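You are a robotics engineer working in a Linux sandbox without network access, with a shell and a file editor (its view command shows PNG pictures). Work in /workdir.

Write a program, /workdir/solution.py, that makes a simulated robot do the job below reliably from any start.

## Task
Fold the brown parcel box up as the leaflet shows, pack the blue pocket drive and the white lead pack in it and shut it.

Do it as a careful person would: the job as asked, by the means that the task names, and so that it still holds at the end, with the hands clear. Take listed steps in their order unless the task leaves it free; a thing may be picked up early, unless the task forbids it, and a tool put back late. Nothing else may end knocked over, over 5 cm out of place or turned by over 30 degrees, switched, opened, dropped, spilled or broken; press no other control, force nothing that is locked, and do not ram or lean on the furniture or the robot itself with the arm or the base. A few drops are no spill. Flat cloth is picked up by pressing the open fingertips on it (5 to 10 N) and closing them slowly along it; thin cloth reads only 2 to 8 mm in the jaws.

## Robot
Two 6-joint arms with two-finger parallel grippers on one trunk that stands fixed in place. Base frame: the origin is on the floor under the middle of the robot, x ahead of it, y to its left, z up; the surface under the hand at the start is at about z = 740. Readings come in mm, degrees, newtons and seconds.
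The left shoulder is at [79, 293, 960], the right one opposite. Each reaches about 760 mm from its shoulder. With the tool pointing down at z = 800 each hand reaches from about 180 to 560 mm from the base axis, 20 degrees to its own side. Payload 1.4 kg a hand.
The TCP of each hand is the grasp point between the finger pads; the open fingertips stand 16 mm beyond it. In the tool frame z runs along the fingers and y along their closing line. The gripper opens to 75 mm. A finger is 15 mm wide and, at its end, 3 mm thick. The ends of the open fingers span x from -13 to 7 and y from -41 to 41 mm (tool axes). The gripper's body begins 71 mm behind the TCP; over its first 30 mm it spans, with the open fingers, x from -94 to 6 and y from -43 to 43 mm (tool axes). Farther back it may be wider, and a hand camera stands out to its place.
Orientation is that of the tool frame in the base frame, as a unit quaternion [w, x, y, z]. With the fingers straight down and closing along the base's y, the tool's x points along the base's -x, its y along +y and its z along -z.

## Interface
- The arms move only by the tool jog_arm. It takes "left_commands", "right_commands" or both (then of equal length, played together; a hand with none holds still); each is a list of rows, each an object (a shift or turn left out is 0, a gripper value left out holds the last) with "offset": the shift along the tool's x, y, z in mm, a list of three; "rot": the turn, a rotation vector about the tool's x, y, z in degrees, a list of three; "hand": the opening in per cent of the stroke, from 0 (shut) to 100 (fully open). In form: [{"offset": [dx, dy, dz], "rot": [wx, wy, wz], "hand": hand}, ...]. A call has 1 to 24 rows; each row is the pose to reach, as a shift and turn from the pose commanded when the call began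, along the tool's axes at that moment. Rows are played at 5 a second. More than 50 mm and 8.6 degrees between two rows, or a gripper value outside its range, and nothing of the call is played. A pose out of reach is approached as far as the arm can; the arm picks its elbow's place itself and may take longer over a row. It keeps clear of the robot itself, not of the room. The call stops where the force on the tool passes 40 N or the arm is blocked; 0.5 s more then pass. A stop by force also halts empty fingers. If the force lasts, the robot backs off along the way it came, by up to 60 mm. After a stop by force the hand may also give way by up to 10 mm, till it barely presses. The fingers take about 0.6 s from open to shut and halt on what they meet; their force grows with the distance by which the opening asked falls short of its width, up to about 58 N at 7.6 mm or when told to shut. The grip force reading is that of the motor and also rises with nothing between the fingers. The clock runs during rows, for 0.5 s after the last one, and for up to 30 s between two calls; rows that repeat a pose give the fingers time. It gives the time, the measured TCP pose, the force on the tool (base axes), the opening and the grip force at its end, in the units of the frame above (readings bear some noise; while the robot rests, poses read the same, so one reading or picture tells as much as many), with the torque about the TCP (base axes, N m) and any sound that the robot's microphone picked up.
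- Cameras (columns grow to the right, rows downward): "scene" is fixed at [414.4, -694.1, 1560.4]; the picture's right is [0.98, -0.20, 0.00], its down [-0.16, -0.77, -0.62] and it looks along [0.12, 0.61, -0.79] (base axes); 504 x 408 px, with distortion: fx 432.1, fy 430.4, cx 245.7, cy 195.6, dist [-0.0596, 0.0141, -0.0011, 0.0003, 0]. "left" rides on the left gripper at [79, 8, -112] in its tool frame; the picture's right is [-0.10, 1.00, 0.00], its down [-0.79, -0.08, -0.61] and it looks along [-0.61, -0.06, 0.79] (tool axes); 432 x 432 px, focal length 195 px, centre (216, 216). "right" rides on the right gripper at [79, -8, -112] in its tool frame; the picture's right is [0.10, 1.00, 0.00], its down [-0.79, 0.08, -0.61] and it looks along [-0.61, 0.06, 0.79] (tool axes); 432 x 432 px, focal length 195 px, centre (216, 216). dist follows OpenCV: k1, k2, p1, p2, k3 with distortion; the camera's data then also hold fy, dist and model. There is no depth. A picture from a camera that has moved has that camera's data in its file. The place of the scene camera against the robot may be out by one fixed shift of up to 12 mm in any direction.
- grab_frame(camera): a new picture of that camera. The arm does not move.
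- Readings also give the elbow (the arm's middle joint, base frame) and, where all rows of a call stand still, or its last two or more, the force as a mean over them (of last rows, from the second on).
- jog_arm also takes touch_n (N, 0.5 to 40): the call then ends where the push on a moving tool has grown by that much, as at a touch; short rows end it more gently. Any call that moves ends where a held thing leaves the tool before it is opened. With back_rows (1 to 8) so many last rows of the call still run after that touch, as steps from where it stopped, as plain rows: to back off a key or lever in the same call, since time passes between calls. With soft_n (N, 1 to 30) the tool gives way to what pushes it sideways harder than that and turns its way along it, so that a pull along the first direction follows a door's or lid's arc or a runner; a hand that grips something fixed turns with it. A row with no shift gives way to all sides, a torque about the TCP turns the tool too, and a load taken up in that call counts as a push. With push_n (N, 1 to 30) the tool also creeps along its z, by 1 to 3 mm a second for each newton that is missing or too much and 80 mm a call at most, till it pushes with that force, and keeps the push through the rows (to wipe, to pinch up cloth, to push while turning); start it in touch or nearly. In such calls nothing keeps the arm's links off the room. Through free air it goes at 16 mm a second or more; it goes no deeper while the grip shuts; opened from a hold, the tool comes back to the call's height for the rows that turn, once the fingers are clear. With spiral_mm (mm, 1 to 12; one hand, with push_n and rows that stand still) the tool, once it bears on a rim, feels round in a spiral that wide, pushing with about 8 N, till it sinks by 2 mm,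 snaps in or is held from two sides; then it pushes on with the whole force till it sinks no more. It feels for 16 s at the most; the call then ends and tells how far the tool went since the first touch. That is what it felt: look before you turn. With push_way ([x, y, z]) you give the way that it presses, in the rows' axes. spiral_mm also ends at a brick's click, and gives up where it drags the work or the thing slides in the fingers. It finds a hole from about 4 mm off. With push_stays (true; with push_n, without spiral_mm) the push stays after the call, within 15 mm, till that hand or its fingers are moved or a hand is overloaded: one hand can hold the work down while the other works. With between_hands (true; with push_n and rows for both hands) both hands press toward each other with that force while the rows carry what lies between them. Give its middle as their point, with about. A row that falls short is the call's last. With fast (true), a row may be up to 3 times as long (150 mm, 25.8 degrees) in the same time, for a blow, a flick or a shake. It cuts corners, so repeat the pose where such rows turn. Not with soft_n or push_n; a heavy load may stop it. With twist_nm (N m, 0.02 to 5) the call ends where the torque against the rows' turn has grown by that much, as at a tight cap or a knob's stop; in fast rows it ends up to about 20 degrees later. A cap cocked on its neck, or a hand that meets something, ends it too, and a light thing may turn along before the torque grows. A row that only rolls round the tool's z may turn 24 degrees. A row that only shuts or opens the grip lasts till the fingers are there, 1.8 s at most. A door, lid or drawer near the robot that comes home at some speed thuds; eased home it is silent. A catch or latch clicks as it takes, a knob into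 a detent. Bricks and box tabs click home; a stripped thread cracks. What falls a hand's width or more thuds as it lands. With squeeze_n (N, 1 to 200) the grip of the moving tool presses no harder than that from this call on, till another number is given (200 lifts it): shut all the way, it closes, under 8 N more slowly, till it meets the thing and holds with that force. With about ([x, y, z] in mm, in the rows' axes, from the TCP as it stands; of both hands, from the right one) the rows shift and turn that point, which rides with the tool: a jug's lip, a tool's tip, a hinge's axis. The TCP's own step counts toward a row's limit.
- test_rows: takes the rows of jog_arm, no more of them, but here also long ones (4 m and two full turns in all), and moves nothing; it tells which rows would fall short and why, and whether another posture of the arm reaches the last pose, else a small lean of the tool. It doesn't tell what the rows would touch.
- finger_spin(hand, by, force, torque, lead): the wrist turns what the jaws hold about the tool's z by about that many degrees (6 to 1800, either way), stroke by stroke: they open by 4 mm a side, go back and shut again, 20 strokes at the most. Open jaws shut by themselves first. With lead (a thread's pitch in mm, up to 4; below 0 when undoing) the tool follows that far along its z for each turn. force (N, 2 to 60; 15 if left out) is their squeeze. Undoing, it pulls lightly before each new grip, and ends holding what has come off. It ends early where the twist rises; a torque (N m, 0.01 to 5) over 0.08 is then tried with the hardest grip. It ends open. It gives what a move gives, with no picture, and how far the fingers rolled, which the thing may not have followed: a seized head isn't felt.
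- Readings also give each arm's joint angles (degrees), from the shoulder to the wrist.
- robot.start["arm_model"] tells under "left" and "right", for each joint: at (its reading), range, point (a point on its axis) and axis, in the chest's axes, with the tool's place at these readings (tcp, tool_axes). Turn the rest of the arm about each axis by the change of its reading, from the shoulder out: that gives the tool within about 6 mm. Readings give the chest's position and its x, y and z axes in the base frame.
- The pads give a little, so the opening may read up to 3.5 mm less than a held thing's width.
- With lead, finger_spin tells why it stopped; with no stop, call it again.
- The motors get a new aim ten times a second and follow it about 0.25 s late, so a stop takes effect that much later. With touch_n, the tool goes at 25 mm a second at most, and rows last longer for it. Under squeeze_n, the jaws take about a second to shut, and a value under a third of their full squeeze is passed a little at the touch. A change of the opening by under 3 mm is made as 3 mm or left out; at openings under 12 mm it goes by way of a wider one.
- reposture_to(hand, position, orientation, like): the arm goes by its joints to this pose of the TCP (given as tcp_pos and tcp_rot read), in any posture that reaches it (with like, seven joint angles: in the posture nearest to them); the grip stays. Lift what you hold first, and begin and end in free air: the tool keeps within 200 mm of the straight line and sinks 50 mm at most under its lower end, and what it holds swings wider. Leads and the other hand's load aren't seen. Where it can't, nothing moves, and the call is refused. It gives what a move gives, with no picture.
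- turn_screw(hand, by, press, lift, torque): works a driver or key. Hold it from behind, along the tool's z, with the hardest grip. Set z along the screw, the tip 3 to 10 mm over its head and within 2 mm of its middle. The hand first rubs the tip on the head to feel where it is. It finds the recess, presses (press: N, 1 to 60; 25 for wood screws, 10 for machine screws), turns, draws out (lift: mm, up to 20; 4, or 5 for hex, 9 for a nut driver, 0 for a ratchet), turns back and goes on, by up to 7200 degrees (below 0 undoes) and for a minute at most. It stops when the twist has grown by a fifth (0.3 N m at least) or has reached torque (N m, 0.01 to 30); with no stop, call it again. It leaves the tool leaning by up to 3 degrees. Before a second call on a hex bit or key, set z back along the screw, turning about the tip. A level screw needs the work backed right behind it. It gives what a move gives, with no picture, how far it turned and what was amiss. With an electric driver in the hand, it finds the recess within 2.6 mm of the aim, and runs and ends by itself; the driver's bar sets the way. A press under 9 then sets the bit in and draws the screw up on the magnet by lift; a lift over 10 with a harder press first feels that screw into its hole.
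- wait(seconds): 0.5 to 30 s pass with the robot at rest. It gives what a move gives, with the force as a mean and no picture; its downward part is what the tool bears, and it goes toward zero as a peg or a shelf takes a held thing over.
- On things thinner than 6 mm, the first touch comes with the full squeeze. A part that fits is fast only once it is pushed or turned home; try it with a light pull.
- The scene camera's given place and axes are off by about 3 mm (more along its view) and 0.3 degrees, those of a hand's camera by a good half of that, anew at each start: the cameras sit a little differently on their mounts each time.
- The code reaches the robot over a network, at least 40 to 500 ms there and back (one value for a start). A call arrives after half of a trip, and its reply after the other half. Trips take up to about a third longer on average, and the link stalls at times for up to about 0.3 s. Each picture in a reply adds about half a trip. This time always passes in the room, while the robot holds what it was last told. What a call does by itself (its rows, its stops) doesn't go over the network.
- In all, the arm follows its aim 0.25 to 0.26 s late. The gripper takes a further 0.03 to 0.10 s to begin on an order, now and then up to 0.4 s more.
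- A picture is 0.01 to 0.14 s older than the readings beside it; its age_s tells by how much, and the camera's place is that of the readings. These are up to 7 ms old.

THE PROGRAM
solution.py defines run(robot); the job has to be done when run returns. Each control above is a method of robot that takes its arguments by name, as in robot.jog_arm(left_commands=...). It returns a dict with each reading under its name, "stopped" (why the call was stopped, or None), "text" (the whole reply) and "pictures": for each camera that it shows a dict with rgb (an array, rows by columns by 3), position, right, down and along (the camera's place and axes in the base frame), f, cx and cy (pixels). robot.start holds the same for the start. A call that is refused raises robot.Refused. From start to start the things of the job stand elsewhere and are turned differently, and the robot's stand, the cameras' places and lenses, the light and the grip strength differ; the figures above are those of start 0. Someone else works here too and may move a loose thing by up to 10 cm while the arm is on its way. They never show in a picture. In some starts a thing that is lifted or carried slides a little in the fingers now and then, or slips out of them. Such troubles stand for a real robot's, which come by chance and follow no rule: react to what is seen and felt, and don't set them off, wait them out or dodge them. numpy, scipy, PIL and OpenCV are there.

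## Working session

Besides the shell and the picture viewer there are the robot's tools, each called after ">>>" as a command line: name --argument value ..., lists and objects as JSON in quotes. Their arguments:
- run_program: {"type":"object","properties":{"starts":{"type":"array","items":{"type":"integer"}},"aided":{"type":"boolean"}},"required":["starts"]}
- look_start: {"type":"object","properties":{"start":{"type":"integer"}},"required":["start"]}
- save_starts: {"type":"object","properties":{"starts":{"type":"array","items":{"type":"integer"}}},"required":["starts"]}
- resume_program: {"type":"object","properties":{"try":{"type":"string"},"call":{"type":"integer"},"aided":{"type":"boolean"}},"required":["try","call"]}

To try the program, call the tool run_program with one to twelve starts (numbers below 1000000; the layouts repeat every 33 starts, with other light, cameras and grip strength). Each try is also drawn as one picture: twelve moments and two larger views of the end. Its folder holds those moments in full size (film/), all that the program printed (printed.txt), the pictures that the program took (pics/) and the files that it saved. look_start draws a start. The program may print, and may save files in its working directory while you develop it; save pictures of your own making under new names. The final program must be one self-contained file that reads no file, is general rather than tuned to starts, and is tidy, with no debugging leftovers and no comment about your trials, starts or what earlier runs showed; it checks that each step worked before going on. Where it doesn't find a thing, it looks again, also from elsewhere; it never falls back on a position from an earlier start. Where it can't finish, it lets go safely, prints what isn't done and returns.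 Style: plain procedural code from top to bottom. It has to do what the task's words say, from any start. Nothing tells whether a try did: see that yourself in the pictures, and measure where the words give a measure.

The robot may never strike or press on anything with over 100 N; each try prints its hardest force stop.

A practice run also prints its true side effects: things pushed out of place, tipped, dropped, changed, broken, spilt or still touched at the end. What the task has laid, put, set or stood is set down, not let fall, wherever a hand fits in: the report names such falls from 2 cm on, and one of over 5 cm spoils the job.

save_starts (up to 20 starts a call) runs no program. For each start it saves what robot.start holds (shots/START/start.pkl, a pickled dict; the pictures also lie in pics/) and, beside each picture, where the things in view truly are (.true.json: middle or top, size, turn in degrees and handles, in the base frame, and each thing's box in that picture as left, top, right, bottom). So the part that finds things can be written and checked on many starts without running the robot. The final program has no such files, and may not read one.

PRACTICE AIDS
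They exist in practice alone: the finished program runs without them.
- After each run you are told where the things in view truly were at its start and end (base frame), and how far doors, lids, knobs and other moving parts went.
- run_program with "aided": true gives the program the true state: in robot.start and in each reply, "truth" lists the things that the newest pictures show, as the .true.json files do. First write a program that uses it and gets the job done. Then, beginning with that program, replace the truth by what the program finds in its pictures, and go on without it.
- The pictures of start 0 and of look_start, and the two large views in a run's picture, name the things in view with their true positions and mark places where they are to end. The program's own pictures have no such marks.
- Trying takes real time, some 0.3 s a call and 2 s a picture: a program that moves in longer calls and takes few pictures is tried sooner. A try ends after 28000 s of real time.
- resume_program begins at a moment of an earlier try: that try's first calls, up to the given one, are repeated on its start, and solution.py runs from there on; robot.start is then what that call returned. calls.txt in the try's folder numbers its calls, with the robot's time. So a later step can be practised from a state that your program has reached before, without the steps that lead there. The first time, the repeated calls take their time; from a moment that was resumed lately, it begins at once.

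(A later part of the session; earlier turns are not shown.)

>>> run_program --starts '[34,36,45,41,119,107,102,131,115,54,124,64]' --aided true

```text
start 34: the program ran to its end; ended at 1342 s after 624 calls; force stops 1, the hardest at 40 N; side effects: none; picture: runs/079_start34/film.png
truly, at the start (base frame, mm): brown parcel box middle [473.0, -213.0, 741.0], turned 170.0 degrees; blue pocket drive middle [705.0, 28.0, 748.0], turned -50.0 degrees; brown parcel box inside top [473.0, -214.0, 743.0], turned 170.0 degrees; white lead pack middle [517.0, 82.0, 750.0], turned 52.0 degrees; brown parcel box right side middle [366.0, -194.0, 741.0], turned to 0.0 degrees (shut 90.0, open 0.0); brown parcel box right back ear middle [348.0, -298.0, 741.0], turned to 0.0 degrees (shut 90.0, open 0.0); brown parcel box right front ear middle [385.0, -88.0, 741.0], turned to -0.0 degrees (shut 90.0, open 0.0); brown parcel box back wall middle [455.0, -317.0, 741.0], turned to -0.0 degrees (shut 90.0, open 0.0); brown parcel box right lid wing middle [340.0, -403.0, 741.0], turned to 0.0 degrees (shut 90.0, open 0.0); brown parcel box front wall middle [491.0, -108.0, 741.0], turned to -0.0 degrees (shut 90.0, open 0.0); brown parcel box lid middle [438.0, -417.0, 741.0], turned to 0.0 degrees (shut 90.0, open 0.0); brown parcel box wall top middle [496.0, -81.0, 741.0], turned to -0.0 degrees (shut 90.0, open 0.0); brown parcel box inner wall middle [501.0, -54.0, 741.0], turned to 0.0 degrees (shut 90.0, open 0.0); brown parcel box left side middle [580.0, -231.0, 741.0], turned to 0.0 degrees (shut 90.0, open 0.0); brown parcel box left back ear middle [562.0, -335.0, 741.0], turned to 0.0 degrees (shut 90.0, open 0.0); brown parcel box left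 front ear middle [599.0, -125.0, 741.0], turned to -0.0 degrees (shut 90.0, open 0.0)
truly, at the end (base frame, mm): brown parcel box wall top middle [440.0, 57.0, 791.0], turned to 88.5 degrees (shut 90.0, open 0.0); brown parcel box front wall middle [440.0, 61.0, 766.0], turned to 89.4 degrees (shut 90.0, open 0.0); brown parcel box inner wall middle [440.0, 53.0, 767.0], turned to 90.6 degrees (shut 90.0, open 0.0); brown parcel box back wall middle [439.0, -104.0, 766.0], turned to 87.5 degrees (shut 90.0, open 0.0); brown parcel box right side middle [356.0, -21.0, 766.0], turned to 90.2 degrees (shut 90.0, open 0.0)
truly, parts that move: brown parcel box right side turns from 90 (shut) to 0 (open) degrees: 0 at the start, 0 to 134.2 on the way, 90.2 at the end; brown parcel box right back ear turns from 90 (shut) to 0 (open) degrees: 0 at the start, -5.8 to 172 on the way, 89.4 at the end; brown parcel box right front ear turns from 90 (shut) to 0 (open) degrees: -0 at the start, -5.7 to 170.9 on the way, 89.6 at the end; brown parcel box back wall turns from 90 (shut) to 0 (open) degrees: -0 at the start, -0.6 to 90.6 on the way, 87.5 at the end; brown parcel box right lid wing turns from 90 (shut) to 0 (open) degrees: 0 at the start, 0 to 138.8 on the way, 88.9 at the end; brown parcel box front wall turns from 90 (shut) to 0 (open) degrees: -0 at the start, -0 to 92.5 on the way, 89.4 at the end; brown parcel box lid turns from 90 (shut) to 0 (open) degrees: 0 at the start, -0.5 to 93.5 on the way, 93.5 at the end; brown parcel box wall top turns from 90 (shut) to 0 (open) degrees: -0 at the start, -0 to 93.4 on the way, 88.5 at the end

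start 36: the program ran to its end; ended at 1326 s after 547 calls; force stops 2, the hardest at 54 N; side effects: none; picture: runs/079_start36/film.png
truly, at the start (base frame, mm): brown parcel box middle [530.0, -216.0, 741.0], turned 19.0 degrees; blue pocket drive middle [510.0, 257.0, 748.0], turned -13.0 degrees; brown parcel box inside top [530.0, -214.0, 743.0], turned 19.0 degrees; white lead pack middle [362.0, 261.0, 750.0], turned 112.0 degrees; brown parcel box left front ear middle [462.0, -353.0, 741.0], turned to -0.0 degrees (shut 90.0, open 0.0); brown parcel box left side middle [427.0, -251.0, 741.0], turned to 0.0 degrees (shut 90.0, open 0.0); brown parcel box inner wall middle [582.0, -369.0, 741.0], turned to 0.0 degrees (shut 90.0, open 0.0); brown parcel box wall top middle [573.0, -343.0, 741.0], turned to -0.0 degrees (shut 90.0, open 0.0); brown parcel box front wall middle [564.0, -317.0, 741.0], turned to -0.0 degrees (shut 90.0, open 0.0); brown parcel box left back ear middle [393.0, -151.0, 741.0], turned to 0.0 degrees (shut 90.0, open 0.0)
truly, at the end (base frame, mm): brown parcel box wall top middle [420.0, -194.0, 791.0], turned to 89.7 degrees (shut 90.0, open 0.0); brown parcel box front wall middle [421.0, -198.0, 766.0], turned to 89.4 degrees (shut 90.0, open 0.0); brown parcel box lid flap middle [419.0, -186.0, 772.0], turned to 87.8 degrees (shut 90.0, open 0.0); brown parcel box left side middle [329.0, -125.0, 766.0], turned to 90.6 degrees (shut 90.0, open 0.0); brown parcel box lid middle [412.0, -109.0, 791.0], turned to 91.8 degrees (shut 90.0, open 0.0); brown parcel box right side middle [496.0, -108.0, 766.0], turned to 89.4 degrees (shut 90.0, open 0.0)
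truly, parts that move: brown parcel box left front ear turns from 90 (shut) to 0 (open) degrees: -0 at the start, -1.2 to 172 on the way, 89.6 at the end; brown parcel box left side turns from 90 (shut) to 0 (open) degrees: 0 at the start, 0 to 134.7 on the way, 90.6 at the end; brown parcel box inner wall turns from 90 (shut) to 0 (open) degrees: 0 at the start, 0 to 107.9 on the way, 89.4 at the end; brown parcel box wall top turns from 90 (shut) to 0 (open) degrees: -0 at the start, -0.1 to 92.4 on the way, 89.7 at the end; brown parcel box front wall turns from 90 (shut) to 0 (open) degrees: -0 at the start, -0 to 94.5 on the way, 89.4 at the end; brown parcel box left back ear turns from 90 (shut) to 0 (open) degrees: 0 at the start, -1.2 to 171.8 on the way, 91.6 at the end; brown parcel box lid flap turns from 90 (shut) to 0 (open) degrees: 0 at the start, 0 to 140 on the way, 87.8 at the end; brown parcel box back wall turns from 90 (shut) to 0 (open) degrees: -0 at the start, -0.1 to 90.6 on the way, 87.6 at the end

start 45: the program ran to its end; ended at 1123 s after 503 calls; force stops 1, the hardest at 40 N; side effects: none; picture: runs/079_start45/film.png
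truly, at the start (base frame, mm): brown parcel box middle [481.0, -172.0, 741.0], turned -180.0 degrees; blue pocket drive middle [595.0, 264.0, 748.0], turned -133.0 degrees; brown parcel box inside top [481.0, -174.0, 743.0], turned -180.0 degrees; white lead pack middle [401.0, 112.0, 750.0], turned 152.0 degrees; brown parcel box right lid wing middle [384.0, -383.0, 741.0], turned to 0.0 degrees (shut 90.0, open 0.0); brown parcel box right back ear middle [373.0, -278.0, 741.0], turned to 0.0 degrees (shut 90.0, open 0.0); brown parcel box lid flap middle [483.0, -476.0, 741.0], turned to 0.0 degrees (shut 90.0, open 0.0); brown parcel box lid middle [482.0, -379.0, 741.0], turned to 0.0 degrees (shut 90.0, open 0.0); brown parcel box back wall middle [482.0, -278.0, 741.0], turned to -0.0 degrees (shut 90.0, open 0.0); brown parcel box right side middle [373.0, -173.0, 741.0], turned to 0.0 degrees (shut 90.0, open 0.0); brown parcel box left lid wing middle [581.0, -382.0, 741.0], turned to 0.0 degrees (shut 90.0, open 0.0)
truly, at the end (base frame, mm): brown parcel box back wall middle [387.0, -174.0, 766.0], turned to 87.5 degrees (shut 90.0, open 0.0); brown parcel box lid middle [389.0, -98.0, 789.0], turned to 93.6 degrees (shut 90.0, open 0.0); brown parcel box right side middle [305.0, -88.0, 766.0], turned to 89.4 degrees (shut 90.0, open 0.0); brown parcel box left side middle [474.0, -94.0, 766.0], turned to 89.4 degrees (shut 90.0, open 0.0); brown parcel box wall top middle [392.0, -13.0, 791.0], turned to 88.0 degrees (shut 90.0, open 0.0); brown parcel box front wall middle [393.0, -10.0, 766.0], turned to 89.4 degrees (shut 90.0, open 0.0)
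truly, parts that move: brown parcel box right lid wing turns from 90 (shut) to 0 (open) degrees: 0 at the start, 0 to 139.2 on the way, 90 at the end; brown parcel box right back ear turns from 90 (shut) to 0 (open) degrees: 0 at the start, -2 to 172 on the way, 89.5 at the end; brown parcel box lid flap turns from 90 (shut) to 0 (open) degrees: 0 at the start, 0 to 139 on the way, 86.1 at the end; brown parcel box lid turns from 90 (shut) to 0 (open) degrees: 0 at the start, -0.2 to 93.6 on the way, 93.6 at the end; brown parcel box back wall turns from 90 (shut) to 0 (open) degrees: -0 at the start, -0.5 to 90.6 on the way, 87.5 at the end; brown parcel box right side turns from 90 (shut) to 0 (open) degrees: 0 at the start, 0 to 137.1 on the way, 89.4 at the end; brown parcel box left lid wing turns from 90 (shut) to 0 (open) degrees: 0 at the start, 0 to 134.7 on the way, 89.9 at the end; brown parcel box left back ear turns from 90 (shut) to 0 (open) degrees: 0 at the start, -1.3 to 172 on the way, 89.5 at the end

start 41: the program ran to its end; ended at 1271 s after 581 calls; force stops 0; side effects: none; picture: runs/079_start41/film.png
truly, at the start (base frame, mm): brown parcel box middle [466.0, -115.0, 741.0], turned -4.0 degrees; blue pocket drive middle [597.0, 238.0, 748.0], turned -138.0 degrees; brown parcel box inside top [467.0, -113.0, 743.0], turned -4.0 degrees; white lead pack middle [364.0, 299.0, 750.0], turned -27.0 degrees; brown parcel box left lid wing middle [382.0, 102.0, 741.0], turned to 0.0 degrees (shut 90.0, open 0.0); brown parcel box lid flap middle [487.0, 189.0, 741.0], turned to 0.0 degrees (shut 90.0, open 0.0); brown parcel box lid middle [480.0, 92.0, 741.0], turned to 0.0 degrees (shut 90.0, open 0.0); brown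 parcel box left back ear middle [365.0, -2.0, 741.0], turned to 0.0 degrees (shut 90.0, open 0.0); brown parcel box right lid wing middle [579.0, 89.0, 741.0], turned to 0.0 degrees (shut 90.0, open 0.0); brown parcel box back wall middle [474.0, -8.0, 741.0], turned to -0.0 degrees (shut 90.0, open 0.0); brown parcel box left front ear middle [351.0, -215.0, 741.0], turned to -0.0 degrees (shut 90.0, open 0.0); brown parcel box inner wall middle [456.0, -276.0, 741.0], turned to 0.0 degrees (shut 90.0, open 0.0); brown parcel box right back ear middle [582.0, -16.0, 741.0], turned to 0.0 degrees (shut 90.0, open 0.0); brown parcel box wall top middle [458.0, -248.0, 741.0], turned to -0.0 degrees (shut 90.0, open 0.0); brown parcel box left side middle [358.0, -107.0, 741.0], turned to 0.0 degrees (shut 90.0, open 0.0); brown parcel box front wall middle [459.0, -221.0, 741.0], turned to -0.0 degrees (shut 90.0, open 0.0)
truly, at the end (base frame, mm): brown parcel box wall top middle [389.0, -176.0, 791.0], turned to 88.8 degrees (shut 90.0, open 0.0); brown parcel box front wall middle [389.0, -179.0, 766.0], turned to 89.4 degrees (shut 90.0, open 0.0); brown parcel box inner wall middle [389.0, -172.0, 766.0], turned to 90.4 degrees (shut 90.0, open 0.0); brown parcel box left side middle [298.0, -105.0, 766.0], turned to 89.5 degrees (shut 90.0, open 0.0); brown parcel box lid middle [381.0, -91.0, 790.0], turned to 93.1 degrees (shut 90.0, open 0.0); brown parcel box right side middle [466.0, -90.0, 766.0], turned to 89.3 degrees (shut 90.0, open 0.0); brown parcel box back wall middle [374.0, -15.0, 766.0], turned to 87.5 degrees (shut 90.0, open 0.0)
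truly, parts that move: brown parcel box left lid wing turns from 90 (shut) to 0 (open) degrees: 0 at the start, 0 to 135.5 on the way, 90.6 at the end; brown parcel box lid flap turns from 90 (shut) to 0 (open) degrees: 0 at the start, 0 to 132.7 on the way, 86.6 at the end; brown parcel box lid turns from 90 (shut) to 0 (open) degrees: 0 at the start, -0.5 to 93.1 on the way, 93.1 at the end; brown parcel box left back ear turns from 90 (shut) to 0 (open) degrees: 0 at the start, -1.6 to 170.2 on the way, 90 at the end; brown parcel box right lid wing turns from 90 (shut) to 0 (open) degrees: 0 at the start, 0 to 139.8 on the way, 91.1 at the end; brown parcel box back wall turns from 90 (shut) to 0 (open) degrees: -0 at the start, -0.4 to 90.6 on the way, 87.5 at the end; brown parcel box left front ear turns from 90 (shut) to 0 (open) degrees: -0 at the start, -1.6 to 170.9 on the way, 89.6 at the end; brown parcel box inner wall turns from 90 (shut) to 0 (open) degrees: 0 at the start, 0 to 111.3 on the way, 90.4 at the end

start 119: the program ran to its end; ended at 1173 s after 525 calls; force stops 0; side effects: none; picture: runs/079_start119/film.png
truly, at the start (base frame, mm): brown parcel box middle [347.0, -20.0, 741.0], turned -170.0 degrees; blue pocket drive middle [370.0, 213.0, 748.0], turned 14.0 degrees; brown parcel box inside top [347.0, -22.0, 743.0], turned -170.0 degrees; white lead pack middle [261.0, 299.0, 750.0], turned 100.0 degrees; brown parcel box inner wall middle [319.0, 139.0, 741.0], turned to 0.0 degrees (shut 90.0, open 0.0); brown parcel box wall top middle [323.0, 112.0, 741.0], turned to -0.0 degrees (shut 90.0, open 0.0); brown parcel box front wall middle [328.0, 85.0, 741.0], turned to -0.0 degrees (shut 90.0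, open 0.0); brown parcel box lid flap middle [401.0, -319.0, 741.0], turned to 0.0 degrees (shut 90.0, open 0.0); brown parcel box left front ear middle [435.0, 105.0, 741.0], turned to -0.0 degrees (shut 90.0, open 0.0); brown parcel box right front ear middle [221.0, 67.0, 741.0], turned to -0.0 degrees (shut 90.0, open 0.0); brown parcel box right lid wing middle [287.0, -244.0, 741.0], turned to 0.0 degrees (shut 90.0, open 0.0); brown parcel box lid middle [384.0, -224.0, 741.0], turned to 0.0 degrees (shut 90.0, open 0.0); brown parcel box left side middle [454.0, -1.0, 741.0], turned to 0.0 degrees (shut 90.0, open 0.0); brown parcel box left lid wing middle [481.0, -210.0, 741.0], turned to 0.0 degrees (shut 90.0, open 0.0); brown parcel box right side middle [240.0, -39.0, 741.0], turned to 0.0 degrees (shut 90.0, open 0.0); brown parcel box back wall middle [366.0, -125.0, 741.0], turned to -0.0 degrees (shut 90.0, open 0.0)
truly, at the end (base frame, mm): brown parcel box wall top middle [352.0, 76.0, 791.0], turned to 89.2 degrees (shut 90.0, open 0.0); brown parcel box front wall middle [352.0, 79.0, 766.0], turned to 89.4 degrees (shut 90.0, open 0.0); brown parcel box inner wall middle [353.0, 72.0, 766.0], turned to 90.0 degrees (shut 90.0, open 0.0); brown parcel box lid flap middle [353.0, 67.0, 769.0], turned to 86.7 degrees (shut 90.0, open 0.0); brown parcel box back wall middle [368.0, -85.0, 766.0], turned to 87.5 degrees (shut 90.0, open 0.0); brown parcel box lid middle [361.0, -10.0, 790.0], turned to 93.0 degrees (shut 90.0, open 0.0); brown parcel box right side middle [277.0, -11.0, 766.0], turned to 90.3 degrees (shut 90.0, open 0.0); brown parcel box right lid wing middle [281.0, -14.0, 771.0], turned to 90.5 degrees (shut 90.0, open 0.0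); ring binder middle [731.0, 375.0, 899.0], turned -90.0 degrees; ring binder middle [728.0, 460.0, 899.0], turned -90.0 degrees; brown parcel box left side middle [444.0, 6.0, 766.0], turned to 89.4 degrees (shut 90.0, open 0.0)
truly, parts that move: brown parcel box inner wall turns from 90 (shut) to 0 (open) degrees: 0 at the start, 0 to 110.9 on the way, 90 at the end; brown parcel box wall top turns from 90 (shut) to 0 (open) degrees: -0 at the start, -0 to 92.4 on the way, 89.2 at the end; brown parcel box front wall turns from 90 (shut) to 0 (open) degrees: -0 at the start, -0 to 93.1 on the way, 89.4 at the end; brown parcel box lid flap turns from 90 (shut) to 0 (open) degrees: 0 at the start, 0 to 132.9 on the way, 86.7 at the end; brown parcel box left front ear turns from 90 (shut) to 0 (open) degrees: -0 at the start, -1.3 to 172 on the way, 89.6 at the end; brown parcel box right front ear turns from 90 (shut) to 0 (open) degrees: -0 at the start, -2.4 to 170.8 on the way, 89.6 at the end; brown parcel box right lid wing turns from 90 (shut) to 0 (open) degrees: 0 at the start, 0 to 136.5 on the way, 90.5 at the end; brown parcel box lid turns from 90 (shut) to 0 (open) degrees: 0 at the start, -0.3 to 93 on the way, 93 at the end

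start 107: the program ran to its end; ended at 1379 s after 608 calls; force stops 3, the hardest at 52 N; side effects: none; picture: runs/079_start107/film.png
truly, at the start (base frame, mm): brown parcel box middle [466.0, -115.0, 741.0], turned -4.0 degrees; blue pocket drive middle [597.0, 238.0, 748.0], turned -138.0 degrees; brown parcel box inside top [467.0, -113.0, 743.0], turned -4.0 degrees; white lead pack middle [364.0, 299.0, 750.0], turned -27.0 degrees; brown parcel box inner wall middle [456.0, -276.0, 741.0], turned to 0.0 degrees (shut 90.0, open 0.0); brown parcel box wall top middle [457.0, -249.0, 741.0], turned to -0.0 degrees (shut 90.0, open 0.0); brown parcel box left front ear middle [351.0, -215.0, 741.0], turned to -0.0 degrees (shut 90.0, open 0.0); brown parcel box front wall middle [459.0, -221.0, 741.0], turned to -0.0 degrees (shut 90.0, open 0.0); brown parcel box right front ear middle [567.0, -229.0, 741.0], turned to -0.0 degrees (shut 90.0, open 0.0)
truly, at the end (base frame, mm): brown parcel box wall top middle [355.0, -187.0, 791.0], turned to 89.2 degrees (shut 90.0, open 0.0); brown parcel box front wall middle [355.0, -190.0, 766.0], turned to 89.4 degrees (shut 90.0, open 0.0); brown parcel box inner wall middle [355.0, -183.0, 766.0], turned to 90.0 degrees (shut 90.0, open 0.0); brown parcel box left side middle [271.0, -108.0, 766.0], turned to 90.2 degrees (shut 90.0, open 0.0); brown parcel box lid middle [355.0, -102.0, 790.0], turned to 92.4 degrees (shut 90.0, open 0.0); brown parcel box left lid wing middle [275.0, -105.0, 771.0], turned to 89.8 degrees (shut 90.0, open 0.0); brown parcel box right side middle [439.0, -108.0, 766.0], turned to 89.3 degrees (shut 90.0, open 0.0); brown parcel box back wall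 middle [354.0, -26.0, 766.0], turned to 88.2 degrees (shut 90.0, open 0.0)
truly, parts that move: brown parcel box inner wall turns from 90 (shut) to 0 (open) degrees: 0 at the start, 0 to 107.9 on the way, 90 at the end; brown parcel box wall top turns from 90 (shut) to 0 (open) degrees: -0 at the start, -0.1 to 89.4 on the way, 89.2 at the end; brown parcel box left front ear turns from 90 (shut) to 0 (open) degrees: -0 at the start, -1.1 to 171.7 on the way, 89.6 at the end; brown parcel box front wall turns from 90 (shut) to 0 (open) degrees: -0 at the start, -0 to 94 on the way, 89.4 at the end; brown parcel box right front ear turns from 90 (shut) to 0 (open) degrees: -0 at the start, -1.3 to 172 on the way, 89.6 at the end; brown parcel box lid flap turns from 90 (shut) to 0 (open) degrees: 0 at the start, 0 to 132.8 on the way, 87.4 at the end; brown parcel box left lid wing turns from 90 (shut) to 0 (open) degrees: 0 at the start, 0 to 133.8 on the way, 89.8 at the end; brown parcel box lid turns from 90 (shut) to 0 (open) degrees: 0 at the start, -0.3 to 92.4 on the way, 92.4 at the end

start 102: the program ran to its end; ended at 1296 s after 604 calls; force stops 2, the hardest at 53 N; side effects: none; picture: runs/079_start102/film.png
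truly, at the start (base frame, mm): brown parcel box middle [530.0, -216.0, 741.0], turned 19.0 degrees; blue pocket drive middle [510.0, 257.0, 748.0], turned -13.0 degrees; brown parcel box inside top [530.0, -214.0, 743.0], turned 19.0 degrees; white lead pack middle [362.0, 261.0, 750.0], turned 112.0 degrees; brown parcel box lid flap middle [433.0, 72.0, 741.0], turned to 0.0 degrees (shut 90.0, open 0.0); brown parcel box left lid wing middle [369.0, -48.0, 741.0], turned to 0.0 degrees (shut 90.0, open 0.0); brown parcel box lid middle [464.0, -20.0, 741.0], turned to 0.0 degrees (shut 90.0, open 0.0); brown parcel box right lid wing middle [556.0, 15.0, 741.0], turned to 0.0 degrees (shut 90.0, open 0.0); brown parcel box left back ear middle [394.0, -151.0, 741.0], turned to 0.0 degrees (shut 90.0, open 0.0); brown parcel box back wall middle [496.0, -115.0, 741.0], turned to -0.0 degrees (shut 90.0, open 0.0); brown parcel box left front ear middle [462.0, -352.0, 741.0], turned to -0.0 degrees (shut 90.0, open 0.0); brown parcel box left side middle [427.0, -251.0, 741.0], turned to 0.0 degrees (shut 90.0, open 0.0); brown parcel box wall top middle [573.0, -343.0, 741.0], turned to -0.0 degrees (shut 90.0, open 0.0); brown parcel box inner wall middle [582.0, -369.0, 741.0], turned to 0.0 degrees (shut 90.0, open 0.0); brown parcel box front wall middle [564.0, -316.0, 741.0], turned to -0.0 degrees (shut 90.0, open 0.0)
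truly, at the end (base frame, mm): brown parcel box wall top middle [419.0, -198.0, 791.0], turned to 88.8 degrees (shut 90.0, open 0.0); brown parcel box front wall middle [419.0, -202.0, 766.0], turned to 89.4 degrees (shut 90.0, open 0.0); brown parcel box inner wall middle [419.0, -195.0, 766.0], turned to 90.3 degrees (shut 90.0, open 0.0); brown parcel box left side middle [328.0, -129.0, 766.0], turned to 90.1 degrees (shut 90.0, open 0.0); brown parcel box left lid wing middle [332.0, -125.0, 769.0], turned to 90.4 degrees (shut 90.0, open 0.0); brown parcel box lid middle [410.0, -114.0, 788.0], turned to 93.1 degrees (shut 90.0, open 0.0); brown parcel box right side middle [495.0, -112.0, 766.0], turned to 89.4 degrees (shut 90.0, open 0.0)
truly, parts that move: brown parcel box lid flap turns from 90 (shut) to 0 (open) degrees: 0 at the start, 0 to 137.6 on the way, 86.8 at the end; brown parcel box left lid wing turns from 90 (shut) to 0 (open) degrees: 0 at the start, 0 to 123.1 on the way, 90.4 at the end; brown parcel box lid turns from 90 (shut) to 0 (open) degrees: 0 at the start, -0.4 to 93.1 on the way, 93.1 at the end; brown parcel box right lid wing turns from 90 (shut) to 0 (open) degrees: 0 at the start, 0 to 135.3 on the way, 90.3 at the end; brown parcel box left back ear turns from 90 (shut) to 0 (open) degrees: 0 at the start, -1.2 to 171.4 on the way, 89.5 at the end; brown parcel box back wall turns from 90 (shut) to 0 (open) degrees: -0 at the start, -0.6 to 90.6 on the way, 88.6 at the end; brown parcel box left front ear turns from 90 (shut) to 0 (open) degrees: -0 at the start, -1.1 to 171.6 on the way, 89.6 at the end; brown parcel box left side turns from 90 (shut) to 0 (open) degrees: 0 at the start, 0 to 127.5 on the way, 90.1 at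 the end

start 131: the program ran to its end; ended at 1119 s after 480 calls; force stops 0; side effects: none; picture: runs/079_start131/film.png
truly, at the start (base frame, mm): brown parcel box middle [420.0, -70.0, 741.0], turned 153.0 degrees; blue pocket drive middle [505.0, 234.0, 748.0], turned 83.0 degrees; brown parcel box inside top [419.0, -72.0, 743.0], turned 153.0 degrees; white lead pack middle [402.0, 276.0, 750.0], turned -105.0 degrees; brown parcel box right back ear middle [275.0, -114.0, 741.0], turned to 0.0 degrees (shut 90.0, open 0.0); brown parcel box right side middle [323.0, -20.0, 741.0], turned to -0.0 degrees (shut 90.0, open 0.0); brown parcel box back wall middle [371.0, -164.0, 741.0], turned to -0.0 degrees (shut 90.0, open 0.0); brown parcel box right front ear middle [373.0, 75.0, 741.0], turned to -0.0 degrees (shut 90.0, open 0.0); brown parcel box right lid wing middle [236.0, -211.0, 741.0], turned to 0.0 degrees (shut 90.0, open 0.0); brown parcel box lid middle [324.0, -254.0, 741.0], turned to -0.0 degrees (shut 90.0, open 0.0); brown parcel box front wall middle [469.0, 24.0, 741.0], turned to -0.0 degrees (shut 90.0, open 0.0); brown parcel box inner wall middle [494.0, 73.0, 741.0], turned to -0.0 degrees (shut 90.0, open 0.0); brown parcel box wall top middle [482.0, 49.0, 741.0], turned to -0.0 degrees (shut 90.0, open 0.0); brown parcel box left back ear middle [467.0, -214.0, 741.0], turned to 0.0 degrees (shut 90.0, open 0.0); brown parcel box left side middle [516.0, -120.0, 741.0], turned to -0.0 degrees (shut 90.0, open 0.0); brown parcel box left lid wing middle [410.0, -302.0, 741.0], turned to 0.0 degrees (shut 90.0, open 0.0)
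truly, at the end (base frame, mm): brown parcel box back wall middle [399.0, -166.0, 766.0], turned to 88.0 degrees (shut 90.0, open 0.0); brown parcel box right lid wing middle [320.0, -86.0, 771.0], turned to 90.1 degrees (shut 90.0, open 0.0); brown parcel box lid middle [400.0, -90.0, 790.0], turned to 92.4 degrees (shut 90.0, open 0.0); brown parcel box right side middle [316.0, -82.0, 766.0], turned to 89.5 degrees (shut 90.0, open 0.0); brown parcel box wall top middle [401.0, -5.0, 791.0], turned to 87.4 degrees (shut 90.0, open 0.0); brown parcel box front wall middle [401.0, -1.0, 766.0], turned to 89.4 degrees (shut 90.0, open 0.0); brown parcel box left side middle [484.0, -84.0, 766.0], turned to 89.4 degrees (shut 90.0, open 0.0); brown parcel box inner wall middle [401.0, -9.0, 767.0], turned to 91.7 degrees (shut 90.0, open 0.0); brown parcel box lid flap middle [401.0, -13.0, 769.0], turned to 87.4 degrees (shut 90.0, open 0.0)
truly, parts that move: brown parcel box right back ear turns from 90 (shut) to 0 (open) degrees: 0 at the start, -1.2 to 172 on the way, 94.1 at the end; brown parcel box right side turns from 90 (shut) to 0 (open) degrees: -0 at the start, -0 to 134.6 on the way, 89.5 at the end; brown parcel box back wall turns from 90 (shut) to 0 (open) degrees: -0 at the start, -0.6 to 90.6 on the way, 88 at the end; brown parcel box right front ear turns from 90 (shut) to 0 (open) degrees: -0 at the start, -1.1 to 169.5 on the way, 89.6 at the end; brown parcel box right lid wing turns from 90 (shut) to 0 (open) degrees: 0 at the start, 0 to 133.6 on the way, 90.1 at the end; brown parcel box lid turns from 90 (shut) to 0 (open) degrees: -0 at the start, -0.2 to 92.4 on the way, 92.4 at the end; brown parcel box front wall turns from 90 (shut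) to 0 (open) degrees: -0 at the start, -0 to 93.3 on the way, 89.4 at the end; brown parcel box inner wall turns from 90 (shut) to 0 (open) degrees: -0 at the start, -0 to 110.9 on the way, 91.7 at the end

start 115: the program ran to its end; ended at 1665 s after 705 calls; force stops 1, the hardest at 40 N; side effects: none; picture: runs/079_start115/film.png
truly, at the start (base frame, mm): brown parcel box middle [525.0, -115.0, 741.0], turned 171.0 degrees; blue pocket drive middle [685.0, 164.0, 748.0], turned -99.0 degrees; brown parcel box inside top [524.0, -116.0, 743.0], turned 171.0 degrees; white lead pack middle [571.0, 231.0, 750.0], turned 83.0 degrees; brown parcel box lid flap middle [477.0, -414.0, 741.0], turned to 0.0 degrees (shut 90.0, open 0.0); brown parcel box right lid wing middle [394.0, -307.0, 741.0], turned to 0.0 degrees (shut 90.0, open 0.0); brown parcel box lid middle [492.0, -319.0, 741.0], turned to 0.0 degrees (shut 90.0, open 0.0); brown parcel box left lid wing middle [589.0, -338.0, 741.0], turned to 0.0 degrees (shut 90.0, open 0.0); brown parcel box right back ear middle [401.0, -202.0, 741.0], turned to 0.0 degrees (shut 90.0, open 0.0); brown parcel box back wall middle [508.0, -219.0, 741.0], turned to -0.0 degrees (shut 90.0, open 0.0)
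truly, at the end (base frame, mm): brown parcel box wall top middle [473.0, 94.0, 791.0], turned to 87.7 degrees (shut 90.0, open 0.0); brown parcel box front wall middle [473.0, 98.0, 766.0], turned to 89.4 degrees (shut 90.0, open 0.0); brown parcel box lid flap middle [473.0, 87.0, 766.0], turned to 86.9 degrees (shut 90.0, open 0.0); brown parcel box right side middle [388.0, 17.0, 766.0], turned to 90.0 degrees (shut 90.0, open 0.0); brown parcel box right lid wing middle [393.0, 13.0, 770.0], turned to 90.0 degrees (shut 90.0, open 0.0); brown parcel box lid middle [472.0, 10.0, 788.0], turned to 93.0 degrees (shut 90.0, open 0.0)
truly, parts that move: brown parcel box lid flap turns from 90 (shut) to 0 (open) degrees: 0 at the start, 0 to 132.8 on the way, 86.9 at the end; brown parcel box right lid wing turns from 90 (shut) to 0 (open) degrees: 0 at the start, 0 to 136.8 on the way, 90 at the end; brown parcel box lid turns from 90 (shut) to 0 (open) degrees: 0 at the start, -0.7 to 93 on the way, 93 at the end; brown parcel box left lid wing turns from 90 (shut) to 0 (open) degrees: 0 at the start, 0 to 135.9 on the way, 90 at the end; brown parcel box right back ear turns from 90 (shut) to 0 (open) degrees: 0 at the start, -4.8 to 171.7 on the way, 89.5 at the end; brown parcel box back wall turns from 90 (shut) to 0 (open) degrees: -0 at the start, -1.8 to 90.5 on the way, 88.5 at the end; brown parcel box right front ear turns from 90 (shut) to 0 (open) degrees: -0 at the start, -1.2 to 167.1 on the way, 89.6 at the end; brown parcel box left back ear turns from 90 (shut) to 0 (open) degrees: 0 at the start, -1.2 to 172 on the way, 89.5 at the end

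start 54: the program ran to its end; ended at 1093 s after 483 calls; force stops 1, the hardest at 40 N; side effects: none; picture: runs/079_start54/film.png
truly, at the start (base frame, mm): brown parcel box middle [362.0, -195.0, 741.0], turned -169.0 degrees; blue pocket drive middle [573.0, 36.0, 748.0], turned -12.0 degrees; brown parcel box inside top [363.0, -197.0, 743.0], turned -169.0 degrees; white lead pack middle [435.0, 114.0, 750.0], turned 129.0 degrees; brown parcel box back wall middle [383.0, -300.0, 741.0], turned to -0.0 degrees (shut 90.0, open 0.0); brown parcel box right back ear middle [276.0, -320.0, 741.0], turned to 0.0 degrees (shut 90.0, open 0.0); brown parcel box right side middle [256.0, -216.0, 741.0], turned to 0.0 degrees (shut 90.0, open 0.0); brown parcel box lid middle [402.0, -399.0, 741.0], turned to 0.0 degrees (shut 90.0, open 0.0); brown parcel box right lid wing middle [306.0, -421.0, 741.0], turned to 0.0 degrees (shut 90.0, open 0.0); brown parcel box left back ear middle [489.0, -278.0, 741.0], turned to 0.0 degrees (shut 90.0, open 0.0); brown parcel box left side middle [469.0, -174.0, 741.0], turned to 0.0 degrees (shut 90.0, open 0.0); brown parcel box front wall middle [342.0, -91.0, 741.0], turned to -0.0 degrees (shut 90.0, open 0.0); brown parcel box right front ear middle [235.0, -111.0, 741.0], turned to -0.0 degrees (shut 90.0, open 0.0); brown parcel box left lid wing middle [499.0, -383.0, 741.0], turned to 0.0 degrees (shut 90.0, open 0.0); brown parcel box wall top middle [336.0, -64.0, 741.0], turned to -0.0 degrees (shut 90.0, open 0.0); brown parcel box left front ear middle [448.0, -69.0, 741.0], turned to -0.0 degrees (shut 90.0, open 0.0)
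truly, at the end (base frame, mm): brown parcel box back wall middle [368.0, -191.0, 766.0], turned to 87.5 degrees (shut 90.0, open 0.0); brown parcel box lid middle [378.0, -116.0, 791.0], turned to 92.1 degrees (shut 90.0, open 0.0); brown parcel box right lid wing middle [300.0, -103.0, 772.0], turned to 91.1 degrees (shut 90.0, open 0.0); brown parcel box right side middle [295.0, -99.0, 766.0], turned to 89.3 degrees (shut 90.0, open 0.0); brown parcel box left side middle [462.0, -120.0, 766.0], turned to 89.3 degrees (shut 90.0, open 0.0); leaflet middle [672.0, -264.0, 873.0], turned -96.0 degrees; ring binder middle [728.0, 260.0, 899.0], turned -90.0 degrees; brown parcel box lid flap middle [387.0, -39.0, 771.0], turned to 87.5 degrees (shut 90.0, open 0.0); brown parcel box wall top middle [388.0, -31.0, 791.0], turned to 87.9 degrees (shut 90.0, open 0.0)
truly, parts that move: brown parcel box back wall turns from 90 (shut) to 0 (open) degrees: -0 at the start, -0.5 to 90.6 on the way, 87.5 at the end; brown parcel box right back ear turns from 90 (shut) to 0 (open) degrees: 0 at the start, -2 to 172 on the way, 90.4 at the end; brown parcel box right side turns from 90 (shut) to 0 (open) degrees: 0 at the start, 0 to 127.1 on the way, 89.3 at the end; brown parcel box lid turns from 90 (shut) to 0 (open) degrees: 0 at the start, -0.2 to 92.1 on the way, 92.1 at the end; brown parcel box right lid wing turns from 90 (shut) to 0 (open) degrees: 0 at the start, 0 to 136.1 on the way, 91.1 at the end; brown parcel box left back ear turns from 90 (shut) to 0 (open) degrees: 0 at the start, -1.6 to 172 on the way, 90.4 at the end; brown parcel box left side turns from 90 (shut) to 0 (open) degrees: 0 at the start, 0 to 130.9 on the way, 89.3 at the end; brown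 parcel box front wall turns from 90 (shut) to 0 (open) degrees: -0 at the start, -0 to 93.4 on the way, 89.4 at the end

start 124: the program ran to its end; ended at 1103 s after 446 calls; force stops 0; side effects: none; picture: runs/079_start124/film.png
truly, at the start (base frame, mm): brown parcel box middle [512.0, -196.0, 741.0], turned 180.0 degrees; blue pocket drive middle [535.0, 103.0, 748.0], turned 95.0 degrees; brown parcel box inside top [512.0, -198.0, 743.0], turned 180.0 degrees; white lead pack middle [426.0, 194.0, 750.0], turned -101.0 degrees; brown parcel box right lid wing middle [413.0, -406.0, 741.0], turned to 0.0 degrees (shut 90.0, open 0.0); brown parcel box right back ear middle [403.0, -301.0, 741.0], turned to 0.0 degrees (shut 90.0, open 0.0); brown parcel box lid flap middle [511.0, -500.0, 741.0], turned to 0.0 degrees (shut 90.0, open 0.0); brown parcel box lid middle [511.0, -403.0, 741.0], turned to 0.0 degrees (shut 90.0, open 0.0); brown parcel box back wall middle [511.0, -302.0, 741.0], turned to -0.0 degrees (shut 90.0, open 0.0); brown parcel box right side middle [403.0, -195.0, 741.0], turned to 0.0 degrees (shut 90.0, open 0.0)
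truly, at the end (base frame, mm): brown parcel box middle [403.0, 17.0, 741.0], turned -137.0 degrees; blue pocket drive middle [559.0, 245.0, 748.0], turned 120.0 degrees; brown parcel box inside top [404.0, 15.0, 743.0], turned -137.0 degrees; white lead pack middle [398.0, 302.0, 750.0], turned -105.0 degrees; brown parcel box front wall middle [331.0, 95.0, 742.0], turned to 0.0 degrees (shut 90.0, open 0.0); brown parcel box left front ear middle [396.0, 156.0, 766.0], turned to -2.1 degrees (shut 90.0, open 0.0); brown parcel box wall top middle [312.0, 115.0, 742.0], turned to -0.0 degrees (shut 90.0, open 0.0); brown parcel box inner wall middle [294.0, 136.0, 742.0], turned to -0.0 degrees (shut 90.0, open 0.0); brown parcel box left side middle [468.0, 76.0, 766.0], turned to 81.7 degrees (shut 90.0, open 0.0); brown parcel box right front ear middle [251.0, 23.0, 745.0], turned to -0.1 degrees (shut 90.0, open 0.0); brown parcel box right side middle [323.0, -57.0, 745.0], turned to 8.6 degrees (shut 90.0, open 0.0); brown parcel box back wall middle [475.0, -61.0, 741.0], turned to -0.0 degrees (shut 90.0, open 0.0); brown parcel box left back ear middle [540.0, -1.0, 766.0], turned to -2.2 degrees (shut 90.0, open 0.0); brown parcel box right back ear middle [395.0, -134.0, 745.0], turned to 0.2 degrees (shut 90.0, open 0.0); brown parcel box lid middle [543.0, -136.0, 741.0], turned to 0.0 degrees (shut 90.0, open 0.0); brown parcel box left lid wing middle [618.0, -72.0, 742.0], turned to 0.3 degrees (shut 90.0, open 0.0)
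truly, parts that move: brown parcel box right lid wing turns from 90 (shut) to 0 (open) degrees: 0 at the start, 0 to 0.6 on the way, 0.5 at the end; brown parcel box right back ear turns from 90 (shut) to 0 (open) degrees: 0 at the start, 0 to 0.4 on the way, 0.2 at the end; brown parcel box lid flap turns from 90 (shut) to 0 (open) degrees: 0 at the start, 0 to 0 on the way, 0 at the end; brown parcel box lid turns from 90 (shut) to 0 (open) degrees: 0 at the start, -0.4 to 0.1 on the way, 0 at the end; brown parcel box back wall turns from 90 (shut) to 0 (open) degrees: -0 at the start, -1.4 to 0.4 on the way, -0 at the end; brown parcel box right side turns from 90 (shut) to 0 (open) degrees: 0 at the start, 0 to 19.1 on the way, 8.6 at the end; brown parcel box left back ear turns from 90 (shut) to 0 (open) degrees: 0 at the start, -2.2 to 0.4 on the way, -2.2 at the end; brown parcel box left lid wing turns from 90 (shut) to 0 (open) degrees: 0 at the start, 0 to 0.4 on the way, 0.3 at the end

start 64: the program ran to its end; ended at 1133 s after 535 calls; force stops 4, the hardest at 52 N; side effects: none; picture: runs/079_start64/film.png
truly, at the start (base frame, mm): brown parcel box middle [442.0, -123.0, 741.0], turned -147.0 degrees; blue pocket drive middle [456.0, 182.0, 748.0], turned 124.0 degrees; brown parcel box inside top [443.0, -124.0, 743.0], turned -147.0 degrees; white lead pack middle [342.0, 141.0, 750.0], turned -100.0 degrees; brown parcel box right lid wing middle [476.0, -353.0, 741.0], turned to 0.0 degrees (shut 90.0, open 0.0); brown parcel box right back ear middle [410.0, -271.0, 741.0], turned to 0.0 degrees (shut 90.0, open 0.0); brown parcel box lid flap middle [609.0, -376.0, 741.0], turned to 0.0 degrees (shut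 90.0, open 0.0); brown parcel box lid middle [556.0, -296.0, 741.0], turned to 0.0 degrees (shut 90.0, open 0.0); brown parcel box right side middle [351.0, -183.0, 741.0], turned to 0.0 degrees (shut 90.0, open 0.0); brown parcel box back wall middle [500.0, -211.0, 741.0], turned to -0.0 degrees (shut 90.0, open 0.0)
truly, at the end (base frame, mm): brown parcel box back wall middle [383.0, -190.0, 766.0], turned to 87.7 degrees (shut 90.0, open 0.0); brown parcel box lid middle [391.0, -114.0, 788.0], turned to 94.2 degrees (shut 90.0, open 0.0); brown parcel box right side middle [308.0, -99.0, 766.0], turned to 90.1 degrees (shut 90.0, open 0.0); brown parcel box left lid wing middle [470.0, -120.0, 769.0], turned to 91.1 degrees (shut 90.0, open 0.0); brown parcel box left side middle [475.0, -116.0, 766.0], turned to 89.8 degrees (shut 90.0, open 0.0)
truly, parts that move: brown parcel box right lid wing turns from 90 (shut) to 0 (open) degrees: 0 at the start, 0 to 129.7 on the way, 89.8 at the end; brown parcel box right back ear turns from 90 (shut) to 0 (open) degrees: 0 at the start, -1.2 to 172 on the way, 91 at the end; brown parcel box lid flap turns from 90 (shut) to 0 (open) degrees: 0 at the start, 0 to 133.4 on the way, 85.5 at the end; brown parcel box lid turns from 90 (shut) to 0 (open) degrees: 0 at the start, -0.5 to 94.2 on the way, 94.2 at the end; brown parcel box right side turns from 90 (shut) to 0 (open) degrees: 0 at the start, 0 to 133.3 on the way, 90.1 at the end; brown parcel box back wall turns from 90 (shut) to 0 (open) degrees: -0 at the start, -1.5 to 90.5 on the way, 87.7 at the end; brown parcel box inner wall turns from 90 (shut) to 0 (open) degrees: 0 at the start, -0.1 to 108.1 on the way, 85.5 at the end; brown parcel box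 left front ear turns from 90 (shut) to 0 (open) degrees: -0 at the start, -1.9 to 172 on the way, 89.6 at the end
```

```bash
cd /workdir; python3 so2.py 079_start124 2 | head -120
```

```text
## 079_start124
|1@48,t103  |2@68,t154 72[511,-199,180] s-=-0(0); 80[415,-123,175]; 89[414,-125,175] s-=16(15); 98[400,-126,175] s-=37(32); 105[401,-125,175] s-=69(68) fe-=5(-1) be-=-1(-1); 113[394,-125,175] s-=81(79) fe-=-1(0) be-=1(0); 123[409,-84,186]; 133[401,-86,186] s-=84(83) fe-=-3(-2) be-=-1(-2); 135[400,-86,186] s+=0(0); 144[417,19,221]; 153[423,23,220] s+=52(19); 162[421,22,221]; 170[421,22,221]; 178[422,22,221]; 186[421,22,221]; 194[421,22,221]; 202[423,23,220] s+=63(10) fe+=-3(-0) be+=-4(0); 211[421,23,221]; 219[421,23,221]; 227[422,22,220]; 235[421,23,221]; 243[421,23,221]; 252[422,23,221] s+=63(10) fe+=-3(-0) be+=4(0); 263[418,23,220]E4; 271[418,22,220]E4; 279[418,22,220]E4; 287[418,22,220]E4; 295[418,22,220]E4; 304[422,24,221] s+=64(10) fe+=-3(-0) be+=-0(0); 313[419,23,221]; 321[419,23,221]; 329[418,22,220]E3; 337[418,23,220]E3; 345[418,22,220]E3; 354[419,23,221] s+=65(9) fe+=-3(-0) be+=5(0); 363[415,22,221]E4; 372[418,22,221] s+=64(9) fe+=-3(-0) be+=7(0); 381[415,22,221]; 390[416,22,221] s+=64(9) fe+=-3(-0) be+=10(0); 398[415,21,221] s+=65(9) fe+=-3(-0) be+=9(0); 406[413,20,222] s+=66(9) fe+=-3(-0) be+=8(0); 414[411,19,222] s+=65(9) fe+=-3(-0) be+=9(0); 422[409,18,222] s+=66(9) fe+=-3(-0) be+=9(0); 430[406,17,222] s+=66(9) fe+=-3(-0) be+=10(0); 438[403,15,222] s+=66(9) fe+=-3(-0) be+=9(0); 446[402,15,223] s+=66(9) fe+=-3(-0) be+=9(0); 
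FAILED Folding the side+ did not work be-:-2 fe-:-2 s+:9 s-:82
```

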